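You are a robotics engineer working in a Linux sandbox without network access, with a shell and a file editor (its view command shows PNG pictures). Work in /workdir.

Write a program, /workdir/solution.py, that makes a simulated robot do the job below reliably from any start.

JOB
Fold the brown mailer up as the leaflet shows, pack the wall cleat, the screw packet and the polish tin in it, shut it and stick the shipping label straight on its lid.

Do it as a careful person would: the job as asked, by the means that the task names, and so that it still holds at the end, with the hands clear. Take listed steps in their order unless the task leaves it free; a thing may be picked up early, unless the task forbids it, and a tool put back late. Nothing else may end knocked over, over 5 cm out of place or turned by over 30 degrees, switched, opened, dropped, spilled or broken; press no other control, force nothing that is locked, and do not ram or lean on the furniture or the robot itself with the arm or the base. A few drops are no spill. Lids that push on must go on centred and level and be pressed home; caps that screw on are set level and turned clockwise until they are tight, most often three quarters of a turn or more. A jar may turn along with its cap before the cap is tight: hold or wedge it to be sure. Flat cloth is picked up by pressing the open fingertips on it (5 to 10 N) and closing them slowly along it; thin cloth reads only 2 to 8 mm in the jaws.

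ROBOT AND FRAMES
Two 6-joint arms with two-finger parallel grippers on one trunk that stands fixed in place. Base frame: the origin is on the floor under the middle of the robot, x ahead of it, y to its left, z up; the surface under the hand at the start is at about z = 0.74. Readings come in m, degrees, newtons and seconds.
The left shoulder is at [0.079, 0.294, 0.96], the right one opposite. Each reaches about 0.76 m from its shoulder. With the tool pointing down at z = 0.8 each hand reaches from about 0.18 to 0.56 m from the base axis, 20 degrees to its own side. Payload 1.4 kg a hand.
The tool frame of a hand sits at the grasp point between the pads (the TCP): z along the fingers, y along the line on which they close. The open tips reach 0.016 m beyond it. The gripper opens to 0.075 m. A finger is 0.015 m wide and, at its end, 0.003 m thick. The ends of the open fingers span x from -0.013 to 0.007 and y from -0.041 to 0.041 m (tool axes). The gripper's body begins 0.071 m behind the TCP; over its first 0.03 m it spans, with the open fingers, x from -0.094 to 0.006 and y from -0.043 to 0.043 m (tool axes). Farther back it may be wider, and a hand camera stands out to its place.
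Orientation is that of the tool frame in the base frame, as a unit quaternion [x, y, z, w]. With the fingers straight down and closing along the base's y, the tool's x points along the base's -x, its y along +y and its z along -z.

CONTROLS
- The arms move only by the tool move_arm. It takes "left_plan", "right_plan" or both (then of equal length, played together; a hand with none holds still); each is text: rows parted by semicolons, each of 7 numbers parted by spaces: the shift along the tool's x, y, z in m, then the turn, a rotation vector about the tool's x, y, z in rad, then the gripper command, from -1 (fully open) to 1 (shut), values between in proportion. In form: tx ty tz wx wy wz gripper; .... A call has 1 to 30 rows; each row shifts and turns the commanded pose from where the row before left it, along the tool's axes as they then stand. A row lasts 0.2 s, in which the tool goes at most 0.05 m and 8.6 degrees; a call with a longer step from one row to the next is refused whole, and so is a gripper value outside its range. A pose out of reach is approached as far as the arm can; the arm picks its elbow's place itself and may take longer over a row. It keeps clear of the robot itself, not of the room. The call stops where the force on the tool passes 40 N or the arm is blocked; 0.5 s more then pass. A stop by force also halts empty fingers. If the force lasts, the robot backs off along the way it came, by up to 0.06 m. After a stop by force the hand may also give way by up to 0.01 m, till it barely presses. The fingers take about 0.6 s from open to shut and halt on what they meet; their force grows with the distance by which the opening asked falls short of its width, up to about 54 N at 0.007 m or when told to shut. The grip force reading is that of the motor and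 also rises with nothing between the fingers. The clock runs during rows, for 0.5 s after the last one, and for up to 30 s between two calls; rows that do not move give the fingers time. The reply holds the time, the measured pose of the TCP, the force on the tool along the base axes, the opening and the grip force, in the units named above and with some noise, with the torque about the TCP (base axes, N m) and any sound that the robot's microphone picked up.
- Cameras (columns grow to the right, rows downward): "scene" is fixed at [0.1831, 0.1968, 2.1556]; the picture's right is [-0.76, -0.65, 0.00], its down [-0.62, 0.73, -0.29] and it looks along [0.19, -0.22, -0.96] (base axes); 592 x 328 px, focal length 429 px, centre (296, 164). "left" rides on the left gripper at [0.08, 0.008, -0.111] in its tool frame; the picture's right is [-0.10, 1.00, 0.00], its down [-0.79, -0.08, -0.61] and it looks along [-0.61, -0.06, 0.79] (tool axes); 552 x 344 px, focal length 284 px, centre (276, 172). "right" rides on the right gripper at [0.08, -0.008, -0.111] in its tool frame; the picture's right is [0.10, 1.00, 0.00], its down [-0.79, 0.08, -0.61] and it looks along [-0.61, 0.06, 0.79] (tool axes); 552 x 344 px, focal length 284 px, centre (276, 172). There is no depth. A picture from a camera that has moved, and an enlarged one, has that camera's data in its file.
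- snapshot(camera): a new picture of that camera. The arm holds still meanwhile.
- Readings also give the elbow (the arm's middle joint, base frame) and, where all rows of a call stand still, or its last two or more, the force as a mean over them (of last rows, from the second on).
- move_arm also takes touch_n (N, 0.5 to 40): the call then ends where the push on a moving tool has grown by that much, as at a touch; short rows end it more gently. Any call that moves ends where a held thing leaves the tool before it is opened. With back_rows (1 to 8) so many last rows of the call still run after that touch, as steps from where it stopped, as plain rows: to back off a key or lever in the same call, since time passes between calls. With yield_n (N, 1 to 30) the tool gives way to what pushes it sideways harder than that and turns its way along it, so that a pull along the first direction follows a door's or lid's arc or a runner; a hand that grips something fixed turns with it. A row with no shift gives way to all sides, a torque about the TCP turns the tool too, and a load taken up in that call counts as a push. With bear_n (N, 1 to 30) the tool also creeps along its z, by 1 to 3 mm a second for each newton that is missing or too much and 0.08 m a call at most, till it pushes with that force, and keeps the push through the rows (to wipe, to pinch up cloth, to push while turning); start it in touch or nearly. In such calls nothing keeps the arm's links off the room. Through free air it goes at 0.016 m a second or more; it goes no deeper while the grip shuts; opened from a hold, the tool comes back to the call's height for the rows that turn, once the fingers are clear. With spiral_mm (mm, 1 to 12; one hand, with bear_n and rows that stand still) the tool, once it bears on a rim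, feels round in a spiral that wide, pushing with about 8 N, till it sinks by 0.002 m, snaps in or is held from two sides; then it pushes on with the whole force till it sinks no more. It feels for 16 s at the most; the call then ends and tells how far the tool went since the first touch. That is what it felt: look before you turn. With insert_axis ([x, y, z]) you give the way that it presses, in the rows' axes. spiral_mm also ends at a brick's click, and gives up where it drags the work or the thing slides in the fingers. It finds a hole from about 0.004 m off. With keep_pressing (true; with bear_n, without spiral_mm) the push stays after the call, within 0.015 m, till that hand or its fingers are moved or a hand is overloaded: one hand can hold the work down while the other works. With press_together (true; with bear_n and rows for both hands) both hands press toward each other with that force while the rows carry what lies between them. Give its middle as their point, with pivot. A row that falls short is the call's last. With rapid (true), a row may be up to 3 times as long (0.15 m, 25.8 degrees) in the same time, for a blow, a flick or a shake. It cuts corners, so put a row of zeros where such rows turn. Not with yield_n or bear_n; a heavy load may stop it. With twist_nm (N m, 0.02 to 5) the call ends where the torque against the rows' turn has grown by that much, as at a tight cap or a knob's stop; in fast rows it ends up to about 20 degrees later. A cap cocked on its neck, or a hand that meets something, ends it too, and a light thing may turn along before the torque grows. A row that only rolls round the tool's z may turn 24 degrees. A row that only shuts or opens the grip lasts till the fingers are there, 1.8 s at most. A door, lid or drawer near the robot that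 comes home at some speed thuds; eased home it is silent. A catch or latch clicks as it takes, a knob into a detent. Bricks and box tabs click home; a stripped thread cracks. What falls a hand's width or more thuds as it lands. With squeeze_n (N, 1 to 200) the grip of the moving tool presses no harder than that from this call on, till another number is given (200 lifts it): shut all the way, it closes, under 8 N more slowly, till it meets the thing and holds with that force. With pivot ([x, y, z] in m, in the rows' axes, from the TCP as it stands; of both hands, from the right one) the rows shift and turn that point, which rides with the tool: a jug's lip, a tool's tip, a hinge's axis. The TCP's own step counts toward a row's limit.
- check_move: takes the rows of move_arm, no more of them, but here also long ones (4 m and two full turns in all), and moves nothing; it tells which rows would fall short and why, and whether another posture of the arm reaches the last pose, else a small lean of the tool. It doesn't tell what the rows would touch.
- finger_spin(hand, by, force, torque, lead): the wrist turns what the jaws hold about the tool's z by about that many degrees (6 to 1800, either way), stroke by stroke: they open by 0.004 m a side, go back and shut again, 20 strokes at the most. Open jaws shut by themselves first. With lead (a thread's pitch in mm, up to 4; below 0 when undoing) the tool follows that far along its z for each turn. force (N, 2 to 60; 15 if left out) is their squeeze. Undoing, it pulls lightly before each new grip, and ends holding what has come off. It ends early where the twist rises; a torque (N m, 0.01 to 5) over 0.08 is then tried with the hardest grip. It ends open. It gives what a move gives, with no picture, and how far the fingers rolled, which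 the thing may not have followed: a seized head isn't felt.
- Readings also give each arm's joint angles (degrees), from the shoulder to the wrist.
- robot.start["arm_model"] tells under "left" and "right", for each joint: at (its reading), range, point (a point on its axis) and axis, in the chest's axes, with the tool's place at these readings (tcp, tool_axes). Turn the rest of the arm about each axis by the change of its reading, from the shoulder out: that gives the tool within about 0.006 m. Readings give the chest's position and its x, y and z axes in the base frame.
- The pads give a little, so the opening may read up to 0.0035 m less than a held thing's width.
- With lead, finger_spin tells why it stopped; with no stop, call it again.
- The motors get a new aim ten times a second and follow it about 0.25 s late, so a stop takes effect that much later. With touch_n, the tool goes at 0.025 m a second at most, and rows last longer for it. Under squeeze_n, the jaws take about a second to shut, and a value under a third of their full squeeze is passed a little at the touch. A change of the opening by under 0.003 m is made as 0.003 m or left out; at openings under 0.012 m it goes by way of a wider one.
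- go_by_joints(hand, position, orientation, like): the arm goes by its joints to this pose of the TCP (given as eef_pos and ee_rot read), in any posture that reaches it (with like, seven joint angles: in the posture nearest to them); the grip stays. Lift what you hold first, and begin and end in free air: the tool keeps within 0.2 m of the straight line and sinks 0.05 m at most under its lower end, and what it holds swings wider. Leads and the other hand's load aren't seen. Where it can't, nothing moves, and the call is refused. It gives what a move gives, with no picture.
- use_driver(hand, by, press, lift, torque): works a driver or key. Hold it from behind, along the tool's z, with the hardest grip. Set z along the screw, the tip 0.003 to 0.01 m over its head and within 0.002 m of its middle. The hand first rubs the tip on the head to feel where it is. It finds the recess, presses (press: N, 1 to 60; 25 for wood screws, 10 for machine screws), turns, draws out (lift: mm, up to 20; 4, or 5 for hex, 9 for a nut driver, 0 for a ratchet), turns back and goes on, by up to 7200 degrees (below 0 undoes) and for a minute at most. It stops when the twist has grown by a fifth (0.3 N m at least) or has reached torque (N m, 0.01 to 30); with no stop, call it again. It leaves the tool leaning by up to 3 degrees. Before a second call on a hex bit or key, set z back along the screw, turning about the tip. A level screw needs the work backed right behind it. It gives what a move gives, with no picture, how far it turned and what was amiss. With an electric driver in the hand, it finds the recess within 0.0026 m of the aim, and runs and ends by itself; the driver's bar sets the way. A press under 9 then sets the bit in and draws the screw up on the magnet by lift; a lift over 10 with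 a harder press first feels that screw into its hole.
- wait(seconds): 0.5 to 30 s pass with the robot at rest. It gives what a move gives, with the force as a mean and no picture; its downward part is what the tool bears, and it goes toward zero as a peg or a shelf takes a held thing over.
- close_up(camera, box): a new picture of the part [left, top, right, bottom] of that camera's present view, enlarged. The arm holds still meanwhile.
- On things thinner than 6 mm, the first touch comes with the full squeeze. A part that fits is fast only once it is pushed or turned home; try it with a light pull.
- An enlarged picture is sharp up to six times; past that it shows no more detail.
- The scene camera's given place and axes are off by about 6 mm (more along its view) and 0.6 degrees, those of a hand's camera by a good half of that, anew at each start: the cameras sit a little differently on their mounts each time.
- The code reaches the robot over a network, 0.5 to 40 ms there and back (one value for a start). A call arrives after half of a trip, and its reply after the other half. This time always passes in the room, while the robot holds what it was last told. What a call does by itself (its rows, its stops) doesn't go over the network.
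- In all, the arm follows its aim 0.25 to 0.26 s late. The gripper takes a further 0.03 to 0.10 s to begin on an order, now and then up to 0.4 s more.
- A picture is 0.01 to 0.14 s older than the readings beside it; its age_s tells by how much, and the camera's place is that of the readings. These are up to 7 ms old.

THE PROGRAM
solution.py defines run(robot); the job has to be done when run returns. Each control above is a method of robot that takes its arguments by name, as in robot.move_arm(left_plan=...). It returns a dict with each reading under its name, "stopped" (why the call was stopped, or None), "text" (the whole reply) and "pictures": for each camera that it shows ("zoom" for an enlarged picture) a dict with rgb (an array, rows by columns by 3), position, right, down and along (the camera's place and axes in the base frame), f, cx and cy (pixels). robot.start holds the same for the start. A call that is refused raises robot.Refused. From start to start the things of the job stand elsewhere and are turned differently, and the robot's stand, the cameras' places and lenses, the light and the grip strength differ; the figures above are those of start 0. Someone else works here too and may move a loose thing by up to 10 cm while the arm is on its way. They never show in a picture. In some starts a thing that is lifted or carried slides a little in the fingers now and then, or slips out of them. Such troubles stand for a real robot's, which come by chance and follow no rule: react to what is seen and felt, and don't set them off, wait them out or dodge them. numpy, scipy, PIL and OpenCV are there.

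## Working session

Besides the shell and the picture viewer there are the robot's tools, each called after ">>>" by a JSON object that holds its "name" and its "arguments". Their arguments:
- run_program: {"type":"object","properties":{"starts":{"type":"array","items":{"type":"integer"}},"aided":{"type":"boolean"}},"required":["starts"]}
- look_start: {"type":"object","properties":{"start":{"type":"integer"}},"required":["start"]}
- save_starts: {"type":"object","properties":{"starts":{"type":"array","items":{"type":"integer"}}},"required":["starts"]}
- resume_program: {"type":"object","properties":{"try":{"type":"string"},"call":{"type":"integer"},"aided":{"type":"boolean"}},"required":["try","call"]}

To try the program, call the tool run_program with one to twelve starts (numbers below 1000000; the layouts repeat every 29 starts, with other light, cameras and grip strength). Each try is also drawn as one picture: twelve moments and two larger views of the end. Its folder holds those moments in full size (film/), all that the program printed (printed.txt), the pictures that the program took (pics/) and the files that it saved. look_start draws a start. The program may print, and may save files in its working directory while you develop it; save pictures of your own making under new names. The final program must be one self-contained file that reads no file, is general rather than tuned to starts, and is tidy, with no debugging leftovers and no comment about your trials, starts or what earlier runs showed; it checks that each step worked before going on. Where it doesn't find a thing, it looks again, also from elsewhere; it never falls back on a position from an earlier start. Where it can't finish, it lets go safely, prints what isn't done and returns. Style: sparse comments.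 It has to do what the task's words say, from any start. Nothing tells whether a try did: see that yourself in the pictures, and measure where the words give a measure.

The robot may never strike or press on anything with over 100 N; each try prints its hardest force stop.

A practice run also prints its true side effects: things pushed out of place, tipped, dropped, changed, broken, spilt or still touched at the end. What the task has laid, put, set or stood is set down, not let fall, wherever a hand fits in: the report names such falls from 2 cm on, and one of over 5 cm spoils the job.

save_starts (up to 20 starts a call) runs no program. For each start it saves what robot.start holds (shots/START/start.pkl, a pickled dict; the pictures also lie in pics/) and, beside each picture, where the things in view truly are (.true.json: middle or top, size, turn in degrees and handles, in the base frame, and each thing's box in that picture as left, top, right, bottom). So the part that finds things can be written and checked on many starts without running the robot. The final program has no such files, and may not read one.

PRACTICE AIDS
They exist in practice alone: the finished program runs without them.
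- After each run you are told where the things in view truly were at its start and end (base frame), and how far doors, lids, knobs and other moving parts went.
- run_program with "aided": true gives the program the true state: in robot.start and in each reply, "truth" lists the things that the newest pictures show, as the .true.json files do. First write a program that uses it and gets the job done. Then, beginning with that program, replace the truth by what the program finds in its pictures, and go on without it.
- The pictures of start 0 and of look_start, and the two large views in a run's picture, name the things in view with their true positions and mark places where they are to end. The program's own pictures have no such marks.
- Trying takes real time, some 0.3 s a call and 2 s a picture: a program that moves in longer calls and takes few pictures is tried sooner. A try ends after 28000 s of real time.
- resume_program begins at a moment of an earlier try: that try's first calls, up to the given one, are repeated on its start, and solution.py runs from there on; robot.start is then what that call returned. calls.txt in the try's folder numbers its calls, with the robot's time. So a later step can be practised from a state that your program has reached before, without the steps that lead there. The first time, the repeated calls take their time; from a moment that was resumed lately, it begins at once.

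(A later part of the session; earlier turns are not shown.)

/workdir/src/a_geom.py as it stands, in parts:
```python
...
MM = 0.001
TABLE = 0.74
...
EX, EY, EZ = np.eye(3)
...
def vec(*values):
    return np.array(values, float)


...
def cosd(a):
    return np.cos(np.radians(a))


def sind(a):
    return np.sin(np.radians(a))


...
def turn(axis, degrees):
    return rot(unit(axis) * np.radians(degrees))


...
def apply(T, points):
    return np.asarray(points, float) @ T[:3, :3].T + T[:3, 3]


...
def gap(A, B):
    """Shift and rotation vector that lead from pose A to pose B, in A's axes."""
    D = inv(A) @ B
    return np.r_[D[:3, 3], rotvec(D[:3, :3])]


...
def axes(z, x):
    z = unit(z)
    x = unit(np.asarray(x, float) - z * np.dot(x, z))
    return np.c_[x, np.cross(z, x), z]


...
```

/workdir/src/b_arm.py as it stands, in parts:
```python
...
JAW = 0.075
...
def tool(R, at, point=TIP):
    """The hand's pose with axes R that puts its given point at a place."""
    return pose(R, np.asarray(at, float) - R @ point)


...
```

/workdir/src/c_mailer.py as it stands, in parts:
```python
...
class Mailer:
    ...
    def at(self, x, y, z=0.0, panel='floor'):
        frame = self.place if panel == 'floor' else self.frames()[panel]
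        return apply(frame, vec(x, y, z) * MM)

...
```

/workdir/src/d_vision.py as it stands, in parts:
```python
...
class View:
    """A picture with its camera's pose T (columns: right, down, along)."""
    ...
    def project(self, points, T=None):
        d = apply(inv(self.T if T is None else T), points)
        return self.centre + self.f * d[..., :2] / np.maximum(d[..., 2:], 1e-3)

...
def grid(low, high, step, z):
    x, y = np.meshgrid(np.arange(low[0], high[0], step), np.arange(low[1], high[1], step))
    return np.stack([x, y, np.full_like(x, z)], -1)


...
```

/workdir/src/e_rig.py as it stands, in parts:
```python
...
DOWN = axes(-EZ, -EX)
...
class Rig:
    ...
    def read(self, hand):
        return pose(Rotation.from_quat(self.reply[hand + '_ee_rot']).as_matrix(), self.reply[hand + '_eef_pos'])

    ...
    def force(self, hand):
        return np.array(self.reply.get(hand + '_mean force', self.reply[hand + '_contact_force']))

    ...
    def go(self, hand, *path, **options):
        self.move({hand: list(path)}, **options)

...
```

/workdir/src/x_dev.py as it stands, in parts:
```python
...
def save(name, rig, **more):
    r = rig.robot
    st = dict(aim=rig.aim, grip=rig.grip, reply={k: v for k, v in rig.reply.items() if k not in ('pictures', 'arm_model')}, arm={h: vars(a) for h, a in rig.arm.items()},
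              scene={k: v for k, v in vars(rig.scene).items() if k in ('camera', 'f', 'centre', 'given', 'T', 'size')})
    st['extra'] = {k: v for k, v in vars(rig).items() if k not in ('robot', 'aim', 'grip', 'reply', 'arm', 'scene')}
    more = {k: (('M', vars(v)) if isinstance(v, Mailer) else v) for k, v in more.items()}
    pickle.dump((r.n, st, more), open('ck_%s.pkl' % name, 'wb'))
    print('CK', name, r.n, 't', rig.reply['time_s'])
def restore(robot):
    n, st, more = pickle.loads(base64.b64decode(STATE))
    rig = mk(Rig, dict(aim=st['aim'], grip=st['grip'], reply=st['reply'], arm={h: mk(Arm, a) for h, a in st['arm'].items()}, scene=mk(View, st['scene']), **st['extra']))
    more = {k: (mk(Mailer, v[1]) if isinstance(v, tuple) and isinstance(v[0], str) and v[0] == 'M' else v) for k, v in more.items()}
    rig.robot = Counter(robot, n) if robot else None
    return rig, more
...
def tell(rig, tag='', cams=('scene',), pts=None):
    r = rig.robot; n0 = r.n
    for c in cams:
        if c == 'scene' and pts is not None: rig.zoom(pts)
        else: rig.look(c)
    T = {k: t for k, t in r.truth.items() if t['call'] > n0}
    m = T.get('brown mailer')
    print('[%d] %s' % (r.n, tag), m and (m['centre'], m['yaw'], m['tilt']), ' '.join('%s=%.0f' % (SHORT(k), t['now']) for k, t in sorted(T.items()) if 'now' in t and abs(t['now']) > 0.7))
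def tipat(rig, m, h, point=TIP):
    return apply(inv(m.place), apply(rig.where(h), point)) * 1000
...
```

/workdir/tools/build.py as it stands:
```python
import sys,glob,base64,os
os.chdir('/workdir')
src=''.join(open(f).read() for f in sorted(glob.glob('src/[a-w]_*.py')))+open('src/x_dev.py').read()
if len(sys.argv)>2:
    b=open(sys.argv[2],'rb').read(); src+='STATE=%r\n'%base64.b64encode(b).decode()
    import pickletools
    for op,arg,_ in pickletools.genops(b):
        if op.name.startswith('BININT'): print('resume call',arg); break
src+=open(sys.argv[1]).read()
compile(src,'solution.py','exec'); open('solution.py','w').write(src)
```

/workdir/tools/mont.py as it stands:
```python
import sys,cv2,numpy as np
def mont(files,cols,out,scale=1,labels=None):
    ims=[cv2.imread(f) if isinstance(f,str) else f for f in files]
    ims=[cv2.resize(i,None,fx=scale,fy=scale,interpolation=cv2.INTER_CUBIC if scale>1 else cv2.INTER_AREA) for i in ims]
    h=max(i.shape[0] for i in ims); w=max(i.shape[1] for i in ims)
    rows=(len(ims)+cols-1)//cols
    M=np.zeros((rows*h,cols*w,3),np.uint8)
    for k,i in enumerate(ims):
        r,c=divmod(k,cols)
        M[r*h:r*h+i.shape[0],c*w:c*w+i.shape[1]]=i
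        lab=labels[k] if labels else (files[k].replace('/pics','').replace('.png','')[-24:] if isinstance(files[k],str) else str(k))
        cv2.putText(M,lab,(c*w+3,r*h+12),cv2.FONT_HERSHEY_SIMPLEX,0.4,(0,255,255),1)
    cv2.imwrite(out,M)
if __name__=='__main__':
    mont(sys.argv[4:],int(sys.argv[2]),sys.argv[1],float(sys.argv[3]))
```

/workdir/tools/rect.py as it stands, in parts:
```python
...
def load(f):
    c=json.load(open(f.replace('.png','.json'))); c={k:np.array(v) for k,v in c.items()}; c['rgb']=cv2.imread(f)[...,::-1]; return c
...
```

View /workdir/v/a.png

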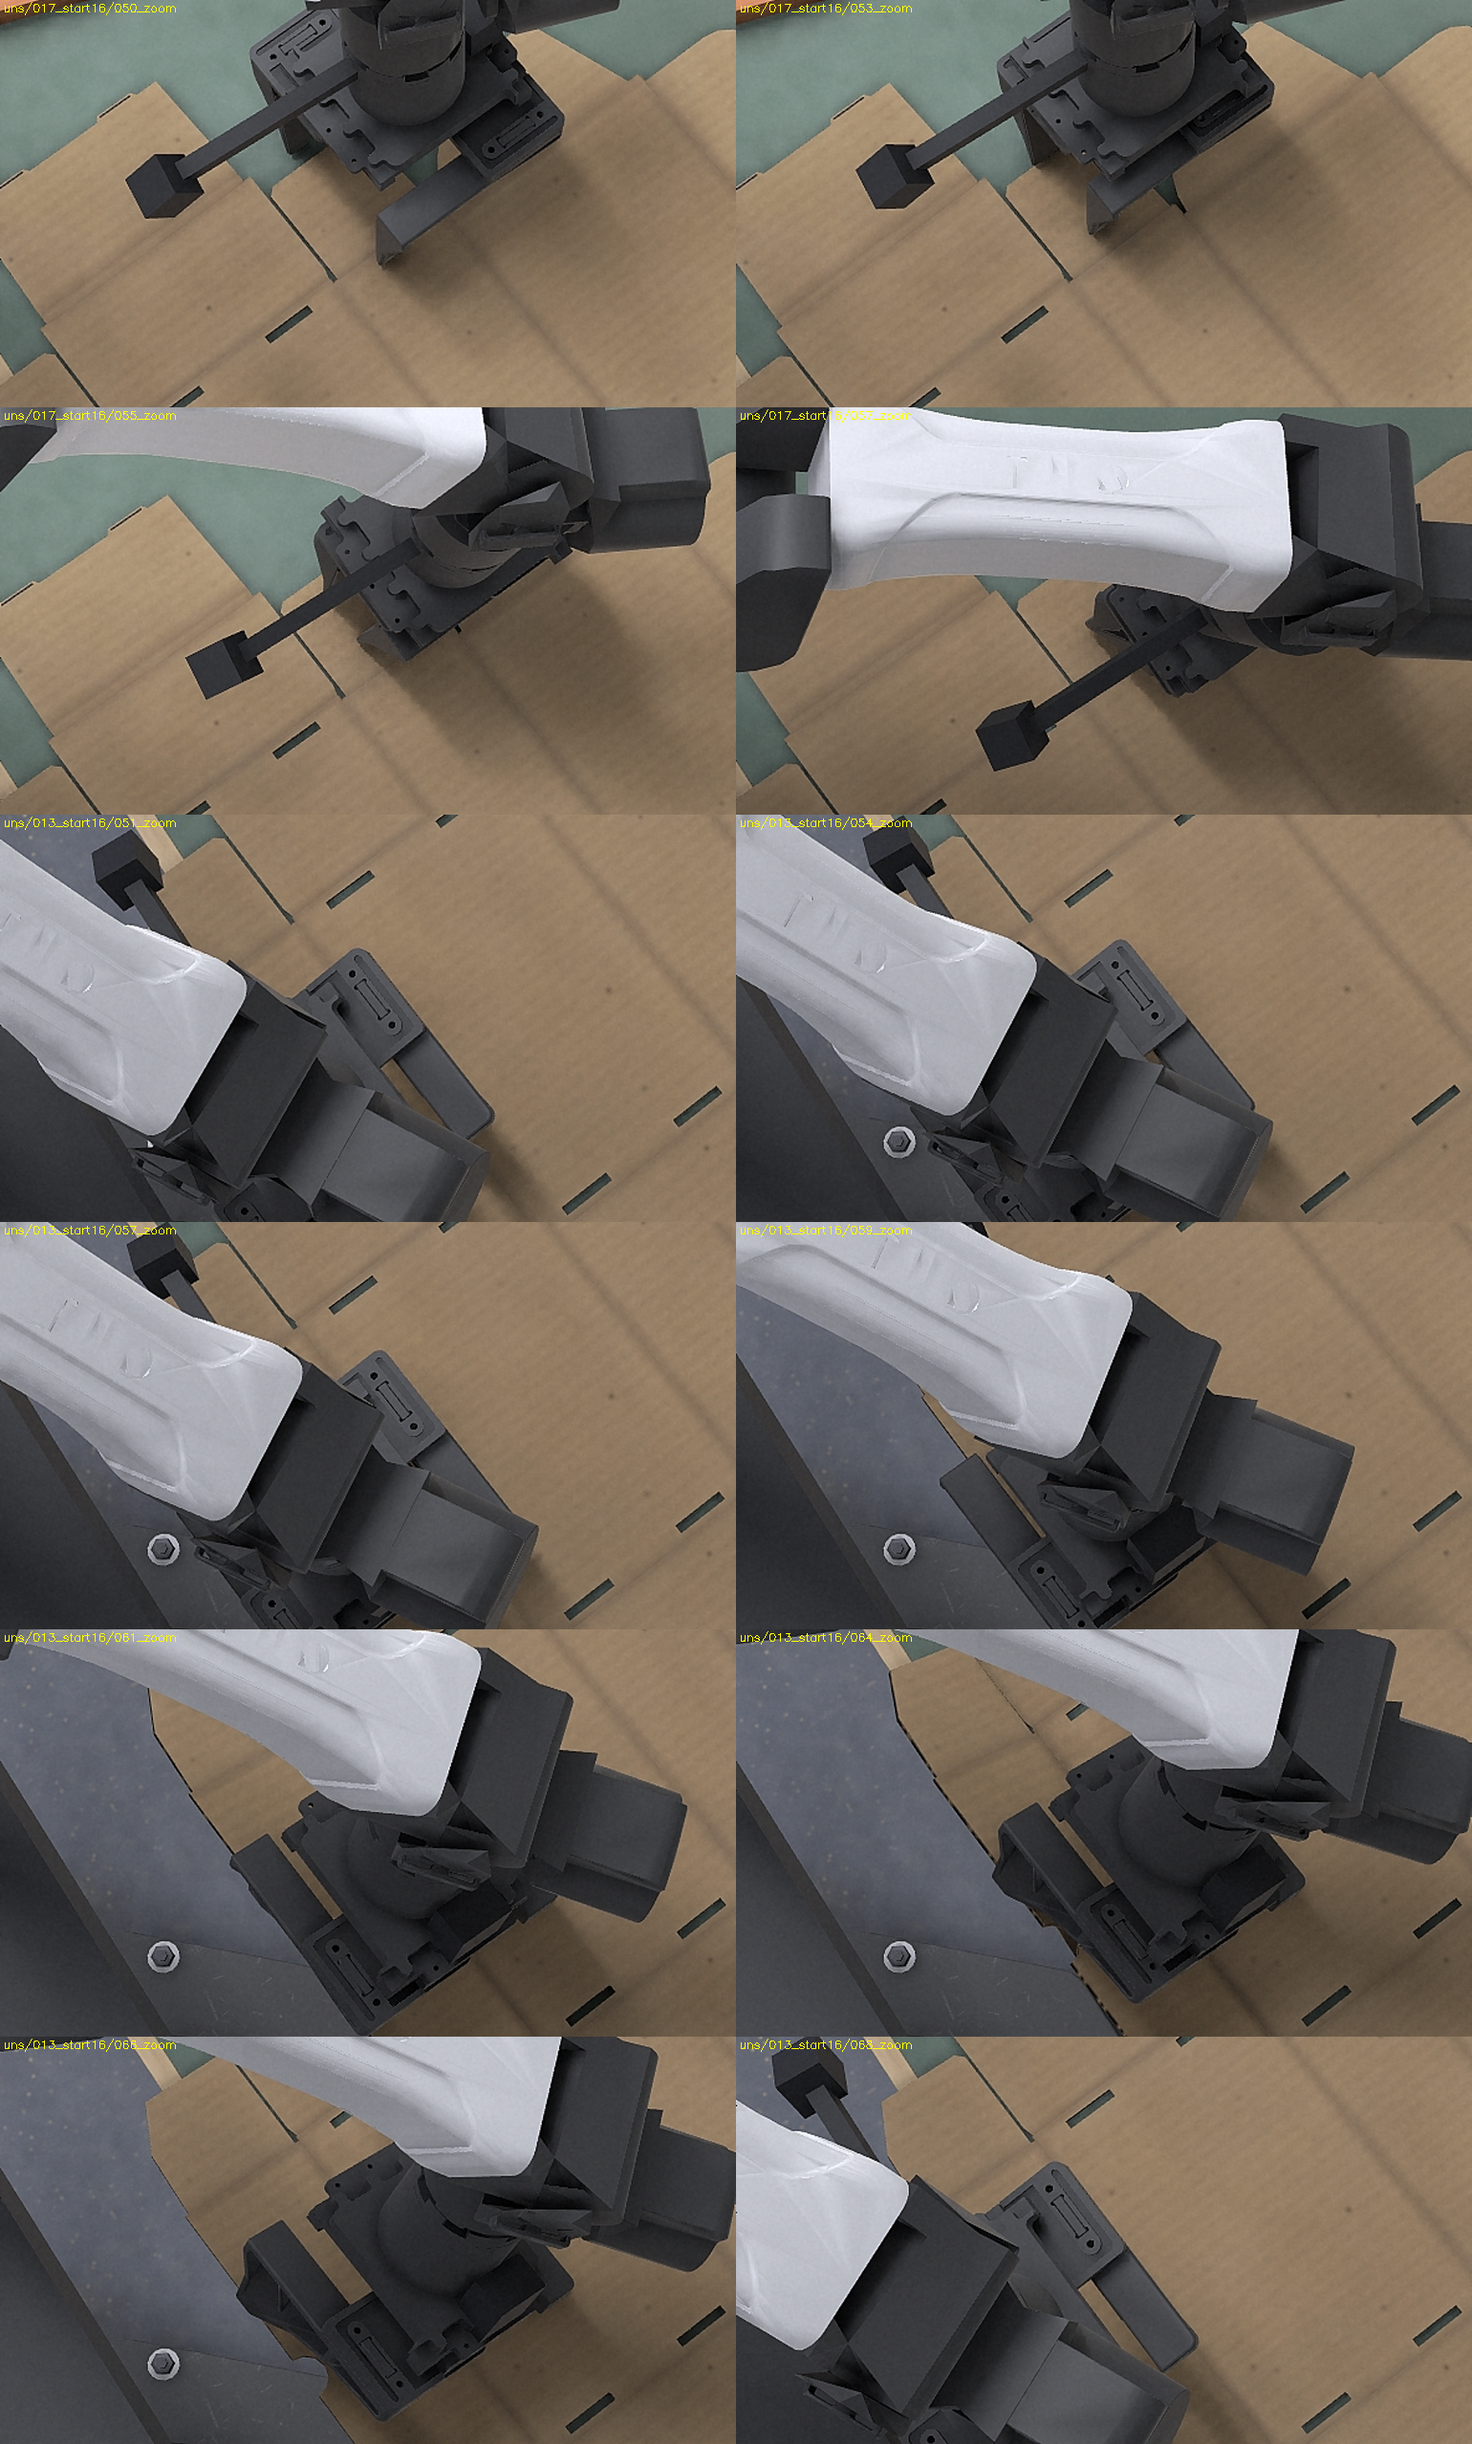

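```bash
cd /workdir && cat > src/x1.py <<'EOF'
def run(robot):
    rig,st=restore(robot); m=st['m']; W=m.way
    P=apply(m.place,vec((-170,60,0),(-60,140,60))*MM)
    Rr=turn(EZ,40)@turn(EY,-25)@DOWN
    Y=96
    rig.go('right',(tool(Rr,m.at(60,Y,40)),0)); rig.go('right',tool(Rr,m.at(60,Y,-5)),step=0.01,rest=2); print(tipat(rig,m,'right'),rig.force('right'))
    al=12
    R=axes(W(sind(al),0,-cosd(al)),W(0,-1,0))
    s=1 if R[2,1]<0 else -1
    po=vec(0,s*37.5,16)*MM
    T=lambda x,z: tool(R,m.at(x,Y,z),po)
    def show(t): print(t,tipat(rig,m,'left',po),rig.force('left'),end=' '); tell(rig,'',cams=('left',))
    rig.go('left',(T(-165,50),JAW)); rig.go('left',T(-165,-4),step=0.01,rest=2); show('dn')
    arc=lambda a,r: (round(-100.4-r*cosd(a)), round(r*sind(a)))
    for x,z in ((-150,-4),arc(4,50),arc(12,50),arc(25,50),arc(45,50)):
        rig.go('left',T(x,z),step=0.005,rest=2); show((x,z))
    for x,z in ((-120,32),(-103,30),(-160,25),(-103,25),(-80,25),(-150,25),(-100,25),(-75,15),(-68,10),(-75,30),(-140,30)):
        rig.go('left',T(x,z),step=0.01,rest=2); show((x,z))
    robot.wait(seconds=20);tell(rig,'',pts=P)
EOF
python3 tools/build.py src/x1.py runs/008_start16/ck_cal.pkl
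```

```text
resume call 37
```

>>> {"name": "resume_program", "arguments": {"try": "008_start16", "call": 37, "aided": true}}

```text
start 16: the program ran to its end; ended at 101 s after 39 calls; force stops 0; side effects: kit mailer back is still touched; picture: runs/018_start16/film.png
truly, at the start (base frame, m): brown mailer middle [0.359, -0.008, 0.741], turned -86.0 degrees; wall cleat middle [0.361, 0.336, 0.748], turned 73.0 degrees; brown mailer inside top [0.363, -0.008, 0.743], turned -86.0 degrees; screw packet middle [0.631, 0.23, 0.748], turned -30.0 degrees; polish tin middle [0.496, 0.379, 0.748], turned -11.0 degrees; shipping label middle [0.49, -0.328, 0.815], turned -81.0 degrees; brown mailer left inner wall middle [0.345, 0.204, 0.741], turned to 0.0 degrees (shut 90.0, open 0.0); brown mailer left wall top middle [0.347, 0.167, 0.741], turned to 0.0 degrees (shut 90.0, open 0.0); brown mailer left outer wall middle [0.35, 0.129, 0.741], turned to 0.0 degrees (shut 90.0, open 0.0); brown mailer left front ear middle [0.252, 0.114, 0.741], turned to -0.0 degrees (shut 90.0, open 0.0); brown mailer left back ear middle [0.449, 0.128, 0.741], turned to 0.0 degrees (shut 90.0, open 0.0); brown mailer right inner wall middle [0.373, -0.221, 0.741], turned to 0.0 degrees (shut 90.0, open 0.0); label feeder middle [0.522, -0.323, 0.777], turned -81.0 degrees; brown mailer left lid wing middle [0.55, 0.123, 0.741], turned to 0.0 degrees (shut 90.0, open 0.0); brown mailer front wall middle [0.26, -0.015, 0.741], turned to 0.0 degrees (shut 90.0, open 0.0); brown mailer right wall top middle [0.371, -0.184, 0.741], turned to 0.0 degrees (shut 90.0, open 0.0)
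truly, at the end (base frame, m): brown mailer middle [0.365, -0.002, 0.742], turned -86.0 degrees; wall cleat middle [0.361, 0.336, 0.748], turned 73.0 degrees; brown mailer inside top [0.369, -0.002, 0.743], turned -86.0 degrees; screw packet middle [0.631, 0.23, 0.748], turned -30.0 degrees; polish tin middle [0.496, 0.379, 0.748], turned -11.0 degrees; shipping label middle [0.49, -0.328, 0.815], turned -81.0 degrees; brown mailer left back ear middle [0.453, 0.134, 0.75], turned to 16.6 degrees (shut 90.0, open 0.0); brown mailer right back ear middle [0.473, -0.123, 0.742], turned to 0.1 degrees (shut 90.0, open 0.0); brown mailer back wall middle [0.464, 0.006, 0.741], turned to 0.0 degrees (shut 90.0, open 0.0); brown mailer left outer wall middle [0.354, 0.136, 0.742], turned to 0.0 degrees (shut 90.0, open 0.0); brown mailer right outer wall middle [0.375, -0.139, 0.742], turned to 0.0 degrees (shut 90.0, open 0.0); brown mailer left lid wing middle [0.554, 0.131, 0.742], turned to 0.0 degrees (shut 90.0, open 0.0); brown mailer right lid wing middle [0.573, -0.104, 0.742], turned to 0.1 degrees (shut 90.0, open 0.0); brown mailer left wall top middle [0.351, 0.173, 0.742], turned to -0.0 degrees (shut 90.0, open 0.0); brown mailer lid middle [0.562, 0.014, 0.741], turned to 0.0 degrees (shut 90.0, open 0.0); brown mailer right wall top middle [0.378, -0.177, 0.742], turned to -0.0 degrees (shut 90.0, open 0.0)
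truly, parts that move: brown mailer left inner wall turns from 90 (shut) to 0 (open) degrees: 0 at the start, 0 to 0 on the way, -0 at the end; brown mailer left wall top turns from 90 (shut) to 0 (open) degrees: 0 at the start, 0 to 0 on the way, -0 at the end; brown mailer left outer wall turns from 90 (shut) to 0 (open) degrees: 0 at the start, 0 to 0 on the way, 0 at the end; brown mailer left front ear turns from 90 (shut) to 0 (open) degrees: -0 at the start, -0 to -0 on the way, -0 at the end; brown mailer left back ear turns from 90 (shut) to 0 (open) degrees: 0 at the start, 0 to 38 on the way, 16.6 at the end; brown mailer right inner wall turns from 90 (shut) to 0 (open) degrees: 0 at the start, 0 to 0 on the way, 0 at the end; brown mailer left lid wing turns from 90 (shut) to 0 (open) degrees: 0 at the start, 0 to 0 on the way, 0 at the end; brown mailer front wall turns from 90 (shut) to 0 (open) degrees: 0 at the start, 0 to 0 on the way, -0 at the end
[62.  93.3  3.1] [-7.7 -4.5 22.8]
dn [-167.8   96.    -1.5] [0.3 0.1 3.5] [42]  ([0.359, -0.008, 0.742], -86.0, 0) 
(-150, -4) [-160.7   95.1   -1.3] [-3.8  5.2  4.5] [44]  ([0.359, -0.008, 0.742], -86.0, 0) 
(-150, 3) [-159.1   95.5    0.9] [ 0.1  2.9 -1.7] [46]  ([0.359, -0.008, 0.742], -86.0, 0) Lback ear=1
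(-149, 10) [-158.9   95.7    6.5] [ 0.8  3.2 -3.1] [48]  ([0.359, -0.008, 0.742], -86.0, 0) Lback ear=6
(-146, 21) [-157.    95.8   16.5] [ 0.7  4.1 -3.1] [50]  ([0.359, -0.008, 0.742], -86.0, 0) Lback ear=15
(-136, 35) [-150.6   95.7   31.7] [ 0.8  4.3 -1.1] [52]  ([0.359, -0.008, 0.742], -86.0, 0) Lback ear=31
(-120, 32) [-145.8   95.    35.2] [-3.5 10.   5.5] [54]  ([0.359, -0.008, 0.742], -86.0, 0) Lback ear=37
(-103, 30) [-143.2   94.9   35.8] [-3.5 13.7  8.1] [56]  ([0.359, -0.008, 0.742], -86.0, 0) Lback ear=38
(-160, 25) [-162.5   93.5   22. ] [ 5.3 -2.3 -1.5] [58]  ([0.359, -0.008, 0.742], -86.0, 0) Lback ear=17
(-103, 25) [-101.9   97.6   26.1] [-5.7  2.8  1.1] [60]  ([0.359, -0.008, 0.742], -86.0, 0) Lback ear=17
(-80, 25) [-78.9  98.3  26.1] [-5.6  3.1  0.8] [62]  ([0.359, -0.008, 0.742], -86.0, 0) Lback ear=17
(-150, 25) [-152.6   93.8   23.1] [ 2.9 -1.5 -1.7] [64]  ([0.359, -0.008, 0.742], -86.0, 0) Lback ear=17
(-100, 25) [-99.3  97.3  26.4] [-4.9  2.5  1.1] [66]  ([0.359, -0.008, 0.742], -86.0, 0) Lback ear=17
(-75, 15) [-73.7  96.5  15.6] [-5.7  3.3  1.1] [68]  ([0.359, -0.008, 0.742], -86.0, 0) Lback ear=17
(-68, 10) [-68.5  97.4  11.1] [-5.   4.4  1.5] [70]  ([0.36, -0.008, 0.742], -86.0, 0) Lback ear=17
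(-75, 30) [-76.5 101.1  22.8] [ 8.1 -4.6 -7.3] [72]  ([0.362, -0.005, 0.742], -86.0, 0) Lback ear=17
(-140, 30) [-141.7   94.4   28.5] [ 5.6 -2.3 -1.3] [74]  ([0.365, -0.002, 0.742], -86.0, 0) Lback ear=17
[75]  ([0.365, -0.002, 0.742], -86.0, 0) Lback ear=17
```

```bash
cd /workdir && python3 - <<'EOF'
s=open('src/x1.py').read()
a=s.index("    for x,z in ((-150,-4)"); b=s.index("    robot.wait")
s=s[:a]+'''    arc=lambda a,p: (round(-100.4-61*cosd(a)+p), round(61*sind(a)-4))
    rig.go('left',*[T(*arc(a,16)) for a in (0,10,20,30,40,50)],step=0.005,rest=2); show(50)
    for x,z in (arc(60,14),(-102,45),(-150,30),(-103,35),(-80,30),(-150,25),(-100,25),(-75,20),(-65,12),(-100,30),(-150,30)):
        rig.go('left',T(x,z),step=0.01,rest=2); show((x,z))
'''+s[b:]
open('src/x1.py','w').write(s)
EOF
python3 tools/build.py src/x1.py runs/008_start16/ck_cal.pkl
```

```text
resume call 37
```

>>> {"name": "resume_program", "arguments": {"try": "008_start16", "call": 37, "aided": true}}

```text
start 16: the program ran to its end; ended at 98 s after 31 calls; force stops 0; side effects: kit mailer back is still touched; picture: runs/019_start16/film.png
truly, at the start (base frame, m): brown mailer middle [0.359, -0.008, 0.741], turned -86.0 degrees; wall cleat middle [0.361, 0.336, 0.748], turned 73.0 degrees; brown mailer inside top [0.363, -0.008, 0.743], turned -86.0 degrees; screw packet middle [0.631, 0.23, 0.748], turned -30.0 degrees; polish tin middle [0.496, 0.379, 0.748], turned -11.0 degrees; shipping label middle [0.49, -0.328, 0.815], turned -81.0 degrees; brown mailer left inner wall middle [0.345, 0.204, 0.741], turned to 0.0 degrees (shut 90.0, open 0.0); brown mailer left wall top middle [0.347, 0.167, 0.741], turned to 0.0 degrees (shut 90.0, open 0.0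); brown mailer left outer wall middle [0.35, 0.129, 0.741], turned to 0.0 degrees (shut 90.0, open 0.0); brown mailer left front ear middle [0.252, 0.114, 0.741], turned to -0.0 degrees (shut 90.0, open 0.0); brown mailer left back ear middle [0.449, 0.128, 0.741], turned to 0.0 degrees (shut 90.0, open 0.0); brown mailer right inner wall middle [0.373, -0.221, 0.741], turned to 0.0 degrees (shut 90.0, open 0.0); label feeder middle [0.522, -0.323, 0.777], turned -81.0 degrees; brown mailer left lid wing middle [0.55, 0.123, 0.741], turned to 0.0 degrees (shut 90.0, open 0.0); brown mailer front wall middle [0.26, -0.015, 0.741], turned to 0.0 degrees (shut 90.0, open 0.0); brown mailer right wall top middle [0.371, -0.184, 0.741], turned to 0.0 degrees (shut 90.0, open 0.0)
truly, at the end (base frame, m): brown mailer middle [0.364, -0.023, 0.742], turned -84.0 degrees; wall cleat middle [0.361, 0.336, 0.748], turned 73.0 degrees; brown mailer inside top [0.368, -0.023, 0.743], turned -84.0 degrees; screw packet middle [0.631, 0.23, 0.748], turned -30.0 degrees; polish tin middle [0.496, 0.379, 0.748], turned -11.0 degrees; shipping label middle [0.49, -0.328, 0.815], turned -81.0 degrees; brown mailer left back ear middle [0.448, 0.113, 0.755], turned to 27.3 degrees (shut 90.0, open 0.0); brown mailer back wall middle [0.463, -0.012, 0.741], turned to 0.1 degrees (shut 90.0, open 0.0); brown mailer right back ear middle [0.476, -0.141, 0.742], turned to 0.2 degrees (shut 90.0, open 0.0); brown mailer left outer wall middle [0.349, 0.114, 0.742], turned to 0.1 degrees (shut 90.0, open 0.0); brown mailer left lid wing middle [0.549, 0.115, 0.742], turned to 0.2 degrees (shut 90.0, open 0.0); brown mailer right outer wall middle [0.378, -0.16, 0.742], turned to 0.1 degrees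 (shut 90.0, open 0.0); brown mailer left wall top middle [0.345, 0.152, 0.742], turned to -0.1 degrees (shut 90.0, open 0.0); brown mailer right lid wing middle [0.575, -0.119, 0.742], turned to 0.2 degrees (shut 90.0, open 0.0); brown mailer lid middle [0.561, -0.002, 0.742], turned to 0.0 degrees (shut 90.0, open 0.0); brown mailer left inner wall middle [0.341, 0.189, 0.742], turned to -0.0 degrees (shut 90.0, open 0.0)
truly, parts that move: brown mailer left inner wall turns from 90 (shut) to 0 (open) degrees: 0 at the start, 0 to 0 on the way, -0 at the end; brown mailer left wall top turns from 90 (shut) to 0 (open) degrees: 0 at the start, -0.1 to 0 on the way, -0.1 at the end; brown mailer left outer wall turns from 90 (shut) to 0 (open) degrees: 0 at the start, 0 to 0.2 on the way, 0.1 at the end; brown mailer left front ear turns from 90 (shut) to 0 (open) degrees: -0 at the start, -0 to -0 on the way, -0 at the end; brown mailer left back ear turns from 90 (shut) to 0 (open) degrees: 0 at the start, 0 to 62.7 on the way, 27.3 at the end; brown mailer right inner wall turns from 90 (shut) to 0 (open) degrees: 0 at the start, 0 to 0 on the way, -0 at the end; brown mailer left lid wing turns from 90 (shut) to 0 (open) degrees: 0 at the start, 0 to 0.2 on the way, 0.2 at the end; brown mailer front wall turns from 90 (shut) to 0 (open) degrees: 0 at the start, 0 to 0 on the way, -0 at the end
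[62.  93.3  3.1] [-7.7 -4.5 22.8]
dn [-167.8   96.    -1.5] [0.3 0.1 3.5] [42]  ([0.359, -0.008, 0.742], -86.0, 0) 
50 [-142.8   95.8   41. ] [0.8 6.5 1.3] [44]  ([0.359, -0.008, 0.742], -86.0, 0) Lback ear=42
(-117, 49) [-134.3   95.8   49.3] [-0.4  5.   1.8] [46]  ([0.359, -0.008, 0.742], -86.0, 0) Lback ear=54
(-102, 45) [-125.1   95.2   52.4] [-3.4  9.5 11.4] [48]  ([0.359, -0.008, 0.742], -86.0, 0) Lback ear=63
(-150, 30) [-154.6   93.9   28.4] [ 5.7 -1.3 -1.4] [50]  ([0.359, -0.008, 0.742], -86.0, 0) Lback ear=27
(-103, 35) [-139.4   92.6   41.3] [-4.4 12.3  9.5] [52]  ([0.359, -0.008, 0.742], -86.0, 0) Lback ear=45
(-80, 30) [-135.9   92.3   41.8] [-2.6 17.2 14.2] [54]  ([0.359, -0.008, 0.742], -86.0, 0) Lback ear=46
(-150, 25) [-156.3   93.8   24.5] [ 5.6 -1.6 -1. ] [56]  ([0.359, -0.008, 0.742], -86.0, 0) Lback ear=24
(-100, 25) [-145.6   92.5   32.1] [-4.2 15.8  8.4] [58]  ([0.359, -0.008, 0.742], -86.0, 0) Lback ear=34
(-75, 20) [-142.5   91.9   31.7] [-3.3 20.9 11.8] [60]  ([0.36, -0.009, 0.742], -86.0, 0) Lback ear=34
(-65, 12) [-136.5   89.7   23. ] [-4.7 20.6  8.2] [62]  ([0.363, -0.023, 0.742], -84.0, 0) Lback ear=24
(-100, 30) [-136.2   90.5   31.9] [5.9 4.8 3.5] [64]  ([0.363, -0.023, 0.742], -84.0, 0) Lback ear=32
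(-150, 30) [-152.3   94.3   27.8] [ 5.3 -2.3 -1.6] [66]  ([0.363, -0.023, 0.742], -84.0, 0) Lback ear=27
[67]  ([0.364, -0.023, 0.742], -84.0, 0) Lback ear=27
```

```bash
cd /workdir && python3 - <<'EOF'
s=open('src/x1.py').read()
a=s.index("    for x,z in (arc(60"); b=s.index("    robot.wait")
s=s[:a]+'''    rig.go('left',T(-175,35),T(-175,8),step=0.01,rest=2); show('out')
    save('under',rig,m=m)
    for x,z in ((-145,8),(-125,20),(-103,30),(-165,25),(-103,30),(-75,30),(-150,25),(-100,25),(-75,25),(-60,25),(-60,10),(-60,35),(-150,35)):
        rig.go('left',T(x,z),step=0.01,rest=2); show((x,z))
'''+s[b:]
open('src/x1.py','w').write(s)
EOF
python3 tools/build.py src/x1.py runs/008_start16/ck_cal.pkl
```

```text
resume call 37
```

>>> {"name": "resume_program", "arguments": {"try": "008_start16", "call": 37, "aided": true}}

```text
start 16: the program ran to its end; ended at 105 s after 37 calls; force stops 0; side effects: kit mailer back is still touched; picture: runs/020_start16/film.png
truly, at the start (base frame, m): brown mailer middle [0.359, -0.008, 0.741], turned -86.0 degrees; wall cleat middle [0.361, 0.336, 0.748], turned 73.0 degrees; brown mailer inside top [0.363, -0.008, 0.743], turned -86.0 degrees; screw packet middle [0.631, 0.23, 0.748], turned -30.0 degrees; polish tin middle [0.496, 0.379, 0.748], turned -11.0 degrees; shipping label middle [0.49, -0.328, 0.815], turned -81.0 degrees; brown mailer left inner wall middle [0.345, 0.204, 0.741], turned to 0.0 degrees (shut 90.0, open 0.0); brown mailer left wall top middle [0.347, 0.167, 0.741], turned to 0.0 degrees (shut 90.0, open 0.0); brown mailer left outer wall middle [0.35, 0.129, 0.741], turned to 0.0 degrees (shut 90.0, open 0.0); brown mailer left front ear middle [0.252, 0.114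, 0.741], turned to -0.0 degrees (shut 90.0, open 0.0); brown mailer left back ear middle [0.449, 0.128, 0.741], turned to 0.0 degrees (shut 90.0, open 0.0); brown mailer right inner wall middle [0.373, -0.221, 0.741], turned to 0.0 degrees (shut 90.0, open 0.0); label feeder middle [0.522, -0.323, 0.777], turned -81.0 degrees; brown mailer left lid wing middle [0.55, 0.123, 0.741], turned to 0.0 degrees (shut 90.0, open 0.0); brown mailer front wall middle [0.26, -0.015, 0.741], turned to 0.0 degrees (shut 90.0, open 0.0); brown mailer right wall top middle [0.371, -0.184, 0.741], turned to 0.0 degrees (shut 90.0, open 0.0)
truly, at the end (base frame, m): brown mailer middle [0.364, -0.003, 0.742], turned -85.0 degrees; wall cleat middle [0.361, 0.336, 0.748], turned 73.0 degrees; brown mailer inside top [0.368, -0.002, 0.743], turned -85.0 degrees; polish tin middle [0.496, 0.379, 0.748], turned -11.0 degrees; shipping label middle [0.49, -0.328, 0.815], turned -81.0 degrees; brown mailer left back ear middle [0.453, 0.11, 0.771], turned to 81.0 degrees (shut 90.0, open 0.0); brown mailer back wall middle [0.464, 0.006, 0.741], turned to 0.0 degrees (shut 90.0, open 0.0); brown mailer right back ear middle [0.474, -0.123, 0.742], turned to 0.1 degrees (shut 90.0, open 0.0); brown mailer left outer wall middle [0.352, 0.135, 0.742], turned to 0.0 degrees (shut 90.0, open 0.0); brown mailer lid middle [0.562, 0.015, 0.741], turned to 0.0 degrees (shut 90.0, open 0.0); brown mailer left lid wing middle [0.552, 0.133, 0.742], turned to 0.0 degrees (shut 90.0, open 0.0); brown mailer right outer wall middle [0.377, -0.14, 0.742], turned to 0.0 degrees (shut 90.0, open 0.0); brown mailer left wall top middle [0.349, 0.172, 0.742], turned to -0.0 degrees (shut 90.0, open 0.0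); brown mailer right lid wing middle [0.573, -0.102, 0.742], turned to 0.1 degrees (shut 90.0, open 0.0); brown mailer left inner wall middle [0.345, 0.21, 0.742], turned to -0.0 degrees (shut 90.0, open 0.0); brown mailer right wall top middle [0.38, -0.178, 0.742], turned to -0.0 degrees (shut 90.0, open 0.0)
truly, parts that move: brown mailer left inner wall turns from 90 (shut) to 0 (open) degrees: 0 at the start, 0 to 0 on the way, -0 at the end; brown mailer left wall top turns from 90 (shut) to 0 (open) degrees: 0 at the start, 0 to 0 on the way, -0 at the end; brown mailer left outer wall turns from 90 (shut) to 0 (open) degrees: 0 at the start, 0 to 0 on the way, 0 at the end; brown mailer left front ear turns from 90 (shut) to 0 (open) degrees: -0 at the start, -0 to -0 on the way, -0 at the end; brown mailer left back ear turns from 90 (shut) to 0 (open) degrees: 0 at the start, 0 to 154.6 on the way, 81 at the end; brown mailer right inner wall turns from 90 (shut) to 0 (open) degrees: 0 at the start, 0 to 0 on the way, -0 at the end; brown mailer left lid wing turns from 90 (shut) to 0 (open) degrees: 0 at the start, 0 to 0 on the way, 0 at the end; brown mailer front wall turns from 90 (shut) to 0 (open) degrees: 0 at the start, 0 to 0 on the way, -0 at the end
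[62.  93.3  3.1] [-7.7 -4.5 22.8]
dn [-167.8   96.    -1.5] [0.3 0.1 3.5] [42]  ([0.359, -0.008, 0.742], -86.0, 0) 
50 [-142.8   95.8   41. ] [0.8 6.5 1.3] [44]  ([0.359, -0.008, 0.742], -86.0, 0) Lback ear=42
out [-175.7   95.9   10. ] [-0.4 -0.4  1.9] [46]  ([0.359, -0.008, 0.742], -86.0, 0) Lback ear=17
CK under 46 t 60.8
(-145, 8) [-155.    98.3   10.6] [-5.   6.2  2.2] [48]  ([0.359, -0.008, 0.742], -86.0, 0) Lback ear=19
(-125, 20) [-140.3   96.    21.9] [-4.7  7.5  3.3] [50]  ([0.359, -0.008, 0.742], -86.0, 0) Lback ear=43
(-103, 30) [-107.9   99.    29.9] [-6.   3.8  0.7] [52]  ([0.359, -0.008, 0.742], -86.0, 0) Lback ear=77
(-165, 25) [-166.8   94.4   24. ] [ 5.7 -1.7 -1.6] [54]  ([0.359, -0.008, 0.742], -86.0, 0) Lback ear=37
(-103, 30) [-105.8  100.4   31.3] [-5.2  3.9  0.8] [56]  ([0.359, -0.008, 0.742], -86.0, 0) Lback ear=80
(-75, 30) [-80.2  99.   31.2] [-5.5  6.3  1.5] [58]  ([0.359, -0.008, 0.742], -86.0, 0) Lback ear=122
(-150, 25) [-151.3   94.4   22.8] [ 5.6 -2.1 -2. ] [60]  ([0.359, -0.008, 0.742], -86.0, 0) Lback ear=63
(-100, 25) [-100.6   99.8   26.3] [-5.3  3.5  0.8] [62]  ([0.36, -0.008, 0.742], -86.0, 0) Lback ear=89
(-75, 25) [-79.7  98.8  27. ] [-4.2  4.5  1.2] [64]  ([0.36, -0.008, 0.742], -86.0, 0) Lback ear=127
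(-60, 25) [-78.2  98.3  29.7] [-3.9 15.6  7. ] [66]  ([0.36, -0.008, 0.742], -86.0, 0) Lback ear=122
(-60, 10) [-70.2  96.4  14.8] [0.1 4.5 5.6] [68]  ([0.36, -0.008, 0.742], -86.0, 0) Lback ear=155
(-60, 35) [-71.3  98.5  25.5] [ 3.7 -0.1 -9.3] [70]  ([0.361, -0.007, 0.742], -86.0, 0) Lback ear=143
(-150, 35) [-152.2   94.3   32.5] [ 5.3 -2.2 -1.6] [72]  ([0.364, -0.003, 0.742], -85.0, 0) Lback ear=81
[73]  ([0.364, -0.003, 0.742], -85.0, 0) Lback ear=81
```

```bash
cd /workdir && cat > src/x1.py <<'EOF'
import re
def run(robot):
    rig,st=restore(robot)
    def probe(h,poses):
        cur=rig.aim[h]; rows=[]
        for T in poses:
            rows.append(' '.join('%.5f'%v for v in (*gap(cur,T),1))); cur=T
        return robot.check_move(**{h+'_plan':';'.join(rows)})['text']
    first=True
    for y in (0.0,0.15):
      for name,R in (('down',DOWN),('side',turn(EZ,-90)@DOWN)):
        out=[]
        for z in (0.70,0.74,0.78,0.82,0.86,0.90):
            xs=np.arange(0.33,0.10,-0.01)
            t=probe('left',[tool(R,(0.33,y,0.95))]+[tool(R,(x,y,z)) for x in xs])
            if first: print(t); first=False
            k=re.search(r'row (\d+):? ?([^;)]*)',t)
            out.append((z,round(xs[int(k[1])-2],2),k[2][-14:]) if k else (z,None))
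        print(y,name,' | '.join(' '.join(map(str,o)) for o in out))
    print(np.array(robot.start.get('arm_model',{}).get('left',{}).get('range',0)))
    print(np.degrees(rig.arm['left'].limits),np.degrees(rig.arm['right'].limits),rig.arm['left'].base)
EOF
python3 tools/build.py src/x1.py runs/008_start16/ck_cal.pkl
```

```text
resume call 37
```

>>> {"name": "resume_program", "arguments": {"try": "008_start16", "call": 37}}

```text
start 16: the program ran to its end; ended at 45 s after 24 calls; force stops 0; side effects: none; picture: runs/021_start16/film.png
truly, at the start (base frame, m): brown mailer middle [0.359, -0.008, 0.741], turned -86.0 degrees; wall cleat middle [0.361, 0.336, 0.748], turned 73.0 degrees; brown mailer inside top [0.363, -0.008, 0.743], turned -86.0 degrees; screw packet middle [0.631, 0.23, 0.748], turned -30.0 degrees; polish tin middle [0.496, 0.379, 0.748], turned -11.0 degrees; shipping label middle [0.49, -0.328, 0.815], turned -81.0 degrees; brown mailer left inner wall middle [0.345, 0.204, 0.741], turned to 0.0 degrees (shut 90.0, open 0.0); brown mailer left wall top middle [0.347, 0.167, 0.741], turned to 0.0 degrees (shut 90.0, open 0.0); brown mailer left outer wall middle [0.35, 0.129, 0.741], turned to 0.0 degrees (shut 90.0, open 0.0); brown mailer left front ear middle [0.252, 0.114, 0.741], turned to -0.0 degrees (shut 90.0, open 0.0); brown mailer left back ear middle [0.449, 0.128, 0.741], turned to 0.0 degrees (shut 90.0, open 0.0); brown mailer right inner wall middle [0.373, -0.221, 0.741], turned to 0.0 degrees (shut 90.0, open 0.0); label feeder middle [0.522, -0.323, 0.777], turned -81.0 degrees; brown mailer left lid wing middle [0.55, 0.123, 0.741], turned to 0.0 degrees (shut 90.0, open 0.0); brown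 mailer front wall middle [0.26, -0.015, 0.741], turned to 0.0 degrees (shut 90.0, open 0.0); brown mailer right wall top middle [0.371, -0.184, 0.741], turned to 0.0 degrees (shut 90.0, open 0.0)
truly, at the end (base frame, m): brown mailer middle [0.359, -0.008, 0.741], turned -86.0 degrees; wall cleat middle [0.361, 0.336, 0.748], turned 73.0 degrees; brown mailer inside top [0.363, -0.008, 0.743], turned -86.0 degrees; screw packet middle [0.631, 0.23, 0.748], turned -30.0 degrees; polish tin middle [0.496, 0.379, 0.748], turned -11.0 degrees; shipping label middle [0.49, -0.328, 0.815], turned -81.0 degrees; brown mailer left inner wall middle [0.345, 0.204, 0.741], turned to 0.0 degrees (shut 90.0, open 0.0); brown mailer right inner wall middle [0.373, -0.221, 0.741], turned to 0.0 degrees (shut 90.0, open 0.0); brown mailer right wall top middle [0.371, -0.184, 0.741], turned to 0.0 degrees (shut 90.0, open 0.0); brown mailer left wall top middle [0.347, 0.167, 0.741], turned to 0.0 degrees (shut 90.0, open 0.0); brown mailer right front ear middle [0.269, -0.144, 0.741], turned to -0.0 degrees (shut 90.0, open 0.0); brown mailer right outer wall middle [0.368, -0.146, 0.741], turned to 0.0 degrees (shut 90.0, open 0.0); brown mailer left outer wall middle [0.35, 0.129, 0.741], turned to 0.0 degrees (shut 90.0, open 0.0); brown mailer left front ear middle [0.252, 0.114, 0.741], turned to -0.0 degrees (shut 90.0, open 0.0); label feeder middle [0.522, -0.323, 0.777], turned -81.0 degrees; brown mailer left back ear middle [0.449, 0.128, 0.741], turned to 0.0 degrees (shut 90.0, open 0.0)
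truly, parts that move: brown mailer left inner wall turns from 90 (shut) to 0 (open) degrees: 0 at the start, 0 to 0 on the way, 0 at the end; brown mailer left wall top turns from 90 (shut) to 0 (open) degrees: 0 at the start, 0 to 0 on the way, 0 at the end; brown mailer left outer wall turns from 90 (shut) to 0 (open) degrees: 0 at the start, 0 to 0 on the way, 0 at the end; brown mailer left front ear turns from 90 (shut) to 0 (open) degrees: -0 at the start, -0 to -0 on the way, -0 at the end; brown mailer left back ear turns from 90 (shut) to 0 (open) degrees: 0 at the start, 0 to 0 on the way, 0 at the end; brown mailer right inner wall turns from 90 (shut) to 0 (open) degrees: 0 at the start, 0 to 0 on the way, 0 at the end; brown mailer left lid wing turns from 90 (shut) to 0 (open) degrees: 0 at the start, 0 to 0 on the way, 0 at the end; brown mailer front wall turns from 90 (shut) to 0 (open) degrees: 0 at the start, 0 to 0 on the way, 0 at the end
left hand would fall short: row 9, 10, 11, 12, 13, 14, 15, 16, 17, 18, 19, 20, 21, 22, 23, 24 (row 9: the arm would meet the robot's body; short by 0.006 m and 0.0 degrees; no clear posture reaches the last pose from here)
0.0 down 0.7 0.26 e robot's body | 0.74 0.16 e robot's body | 0.78 0.16 e robot's body | 0.82 0.16 e robot's body | 0.86 0.15 e robot's body | 0.9 None
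0.0 side 0.7 0.2 e robot's body | 0.74 0.22 e robot's body | 0.78 0.22 e robot's body | 0.82 0.21 e robot's body | 0.86 0.19 e robot's body | 0.9 None
0.15 down 0.7 0.26 e robot's body | 0.74 0.16 e robot's body | 0.78 0.16 e robot's body | 0.82 0.16 e robot's body | 0.86 0.16 e robot's body | 0.9 None
0.15 side 0.7 0.2 e robot's body | 0.74 0.22 e robot's body | 0.78 0.22 e robot's body | 0.82 0.21 e robot's body | 0.86 0.19 e robot's body | 0.9 None
[[-148.  173.]
 [ -88.  118.]
 [   0.    0.]
 [   2.  175.]
 [ -88.   88.]
 [   2.  178.]
 [-118.  118.]]
[[-148.  173.]
 [ -88.  118.]
 [   2.  175.]
 [ -88.   88.]
 [   2.  178.]
 [-118.  118.]] [[-148.  173.]
 [ -88.  118.]
 [   2.  175.]
 [ -88.   88.]
 [   2.  178.]
 [-118.  118.]] [0.1 0.3 1. ]
```

```bash
cd /workdir && cat tools/rect.py; cat > tools/lib.py <<'EOF'
import glob,pickle,json,sys,os
sys.path.insert(0,'/workdir/tools')
for _f in sorted(glob.glob('/workdir/src/[a-w]_*.py'))+['/workdir/src/x_dev.py']:
    exec(compile(open(_f).read(),_f,'exec'))
from mont import mont
def shot(n): return pickle.load(open('/workdir/shots/%d/start.pkl'%n,'rb'))
def truth(n): return {t['name']:t for t in json.load(open(sorted(glob.glob('/workdir/shots/%d/pics/*scene*.true.json'%n))[0]))['things']}
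def loadck(f):
    global STATE
    STATE=base64.b64encode(open(f,'rb').read()); return restore(None)
def loadpic(f):
    j=json.load(open(f.replace('.png','.json'))); j['rgb']=cv2.imread(f)[...,::-1].copy(); return j
EOF
cat > /tmp/o.py <<'EOF'
exec(open('/workdir/tools/lib.py').read())
ims=[]
for n in range(29):
    v=View(shot(n)['pictures']['scene'],'scene')
    g=grid((0.05,-0.75),(1.0,0.65),0.004,TABLE)
    px=v.project(g).astype(np.float32)-0.5
    im=cv2.remap(v.rgb[...,::-1].copy(),px[...,0],px[...,1],cv2.INTER_LINEAR)
    im=np.ascontiguousarray(im.transpose(1,0,2)[::-1,::-1])
    im=cv2.convertScaleAbs(im,alpha=1.4)
    P=lambda x,y:(int((0.65-y)/0.004),int((1.0-x)/0.004))
    cv2.line(im,P(0.16,0.65),P(0.16,-0.75),(0,0,255),1); cv2.line(im,P(0.7,0.65),P(0.7,-0.75),(255,0,0),1)
    cv2.drawMarker(im,P(0.38,0),(0,255,255),cv2.MARKER_CROSS,9)
    ims.append(im)
mont(ims,5,'/workdir/v/a.png')
EOF
python3 /tmp/o.py
```

```text
import json,cv2,numpy as np
def load(f):
    c=json.load(open(f.replace('.png','.json'))); c={k:np.array(v) for k,v in c.items()}; c['rgb']=cv2.imread(f)[...,::-1]; return c
def proj(c,P):
    d=np.asarray(P)-c['position']; z=d@c['along']
    return np.stack([c['cx']+c['f']*(d@c['right'])/z,c['cy']+c['f']*(d@c['down'])/z],-1)
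def ortho(cams,org,yaw,xr,yr,res,z):
    X,Y=np.meshgrid(np.arange(xr[0],xr[1],res),np.arange(yr[1],yr[0],-res))
    a=np.radians(yaw); P=np.stack([org[0]+X*np.cos(a)-Y*np.sin(a),org[1]+X*np.sin(a)+Y*np.cos(a),X*0+z],-1)
    out=np.zeros(X.shape+(3,),np.uint8)
    for c in cams:
        uv=(proj(c,P)-0.5).astype(np.float32); h,w=c['rgb'].shape[:2]
        ok=(uv[...,0]>1)&(uv[...,0]<w-2)&(uv[...,1]>1)&(uv[...,1]<h-2)
        im=cv2.remap(np.ascontiguousarray(c['rgb']),uv[...,0],uv[...,1],cv2.INTER_CUBIC); out[ok]=im[ok]
    return out
```

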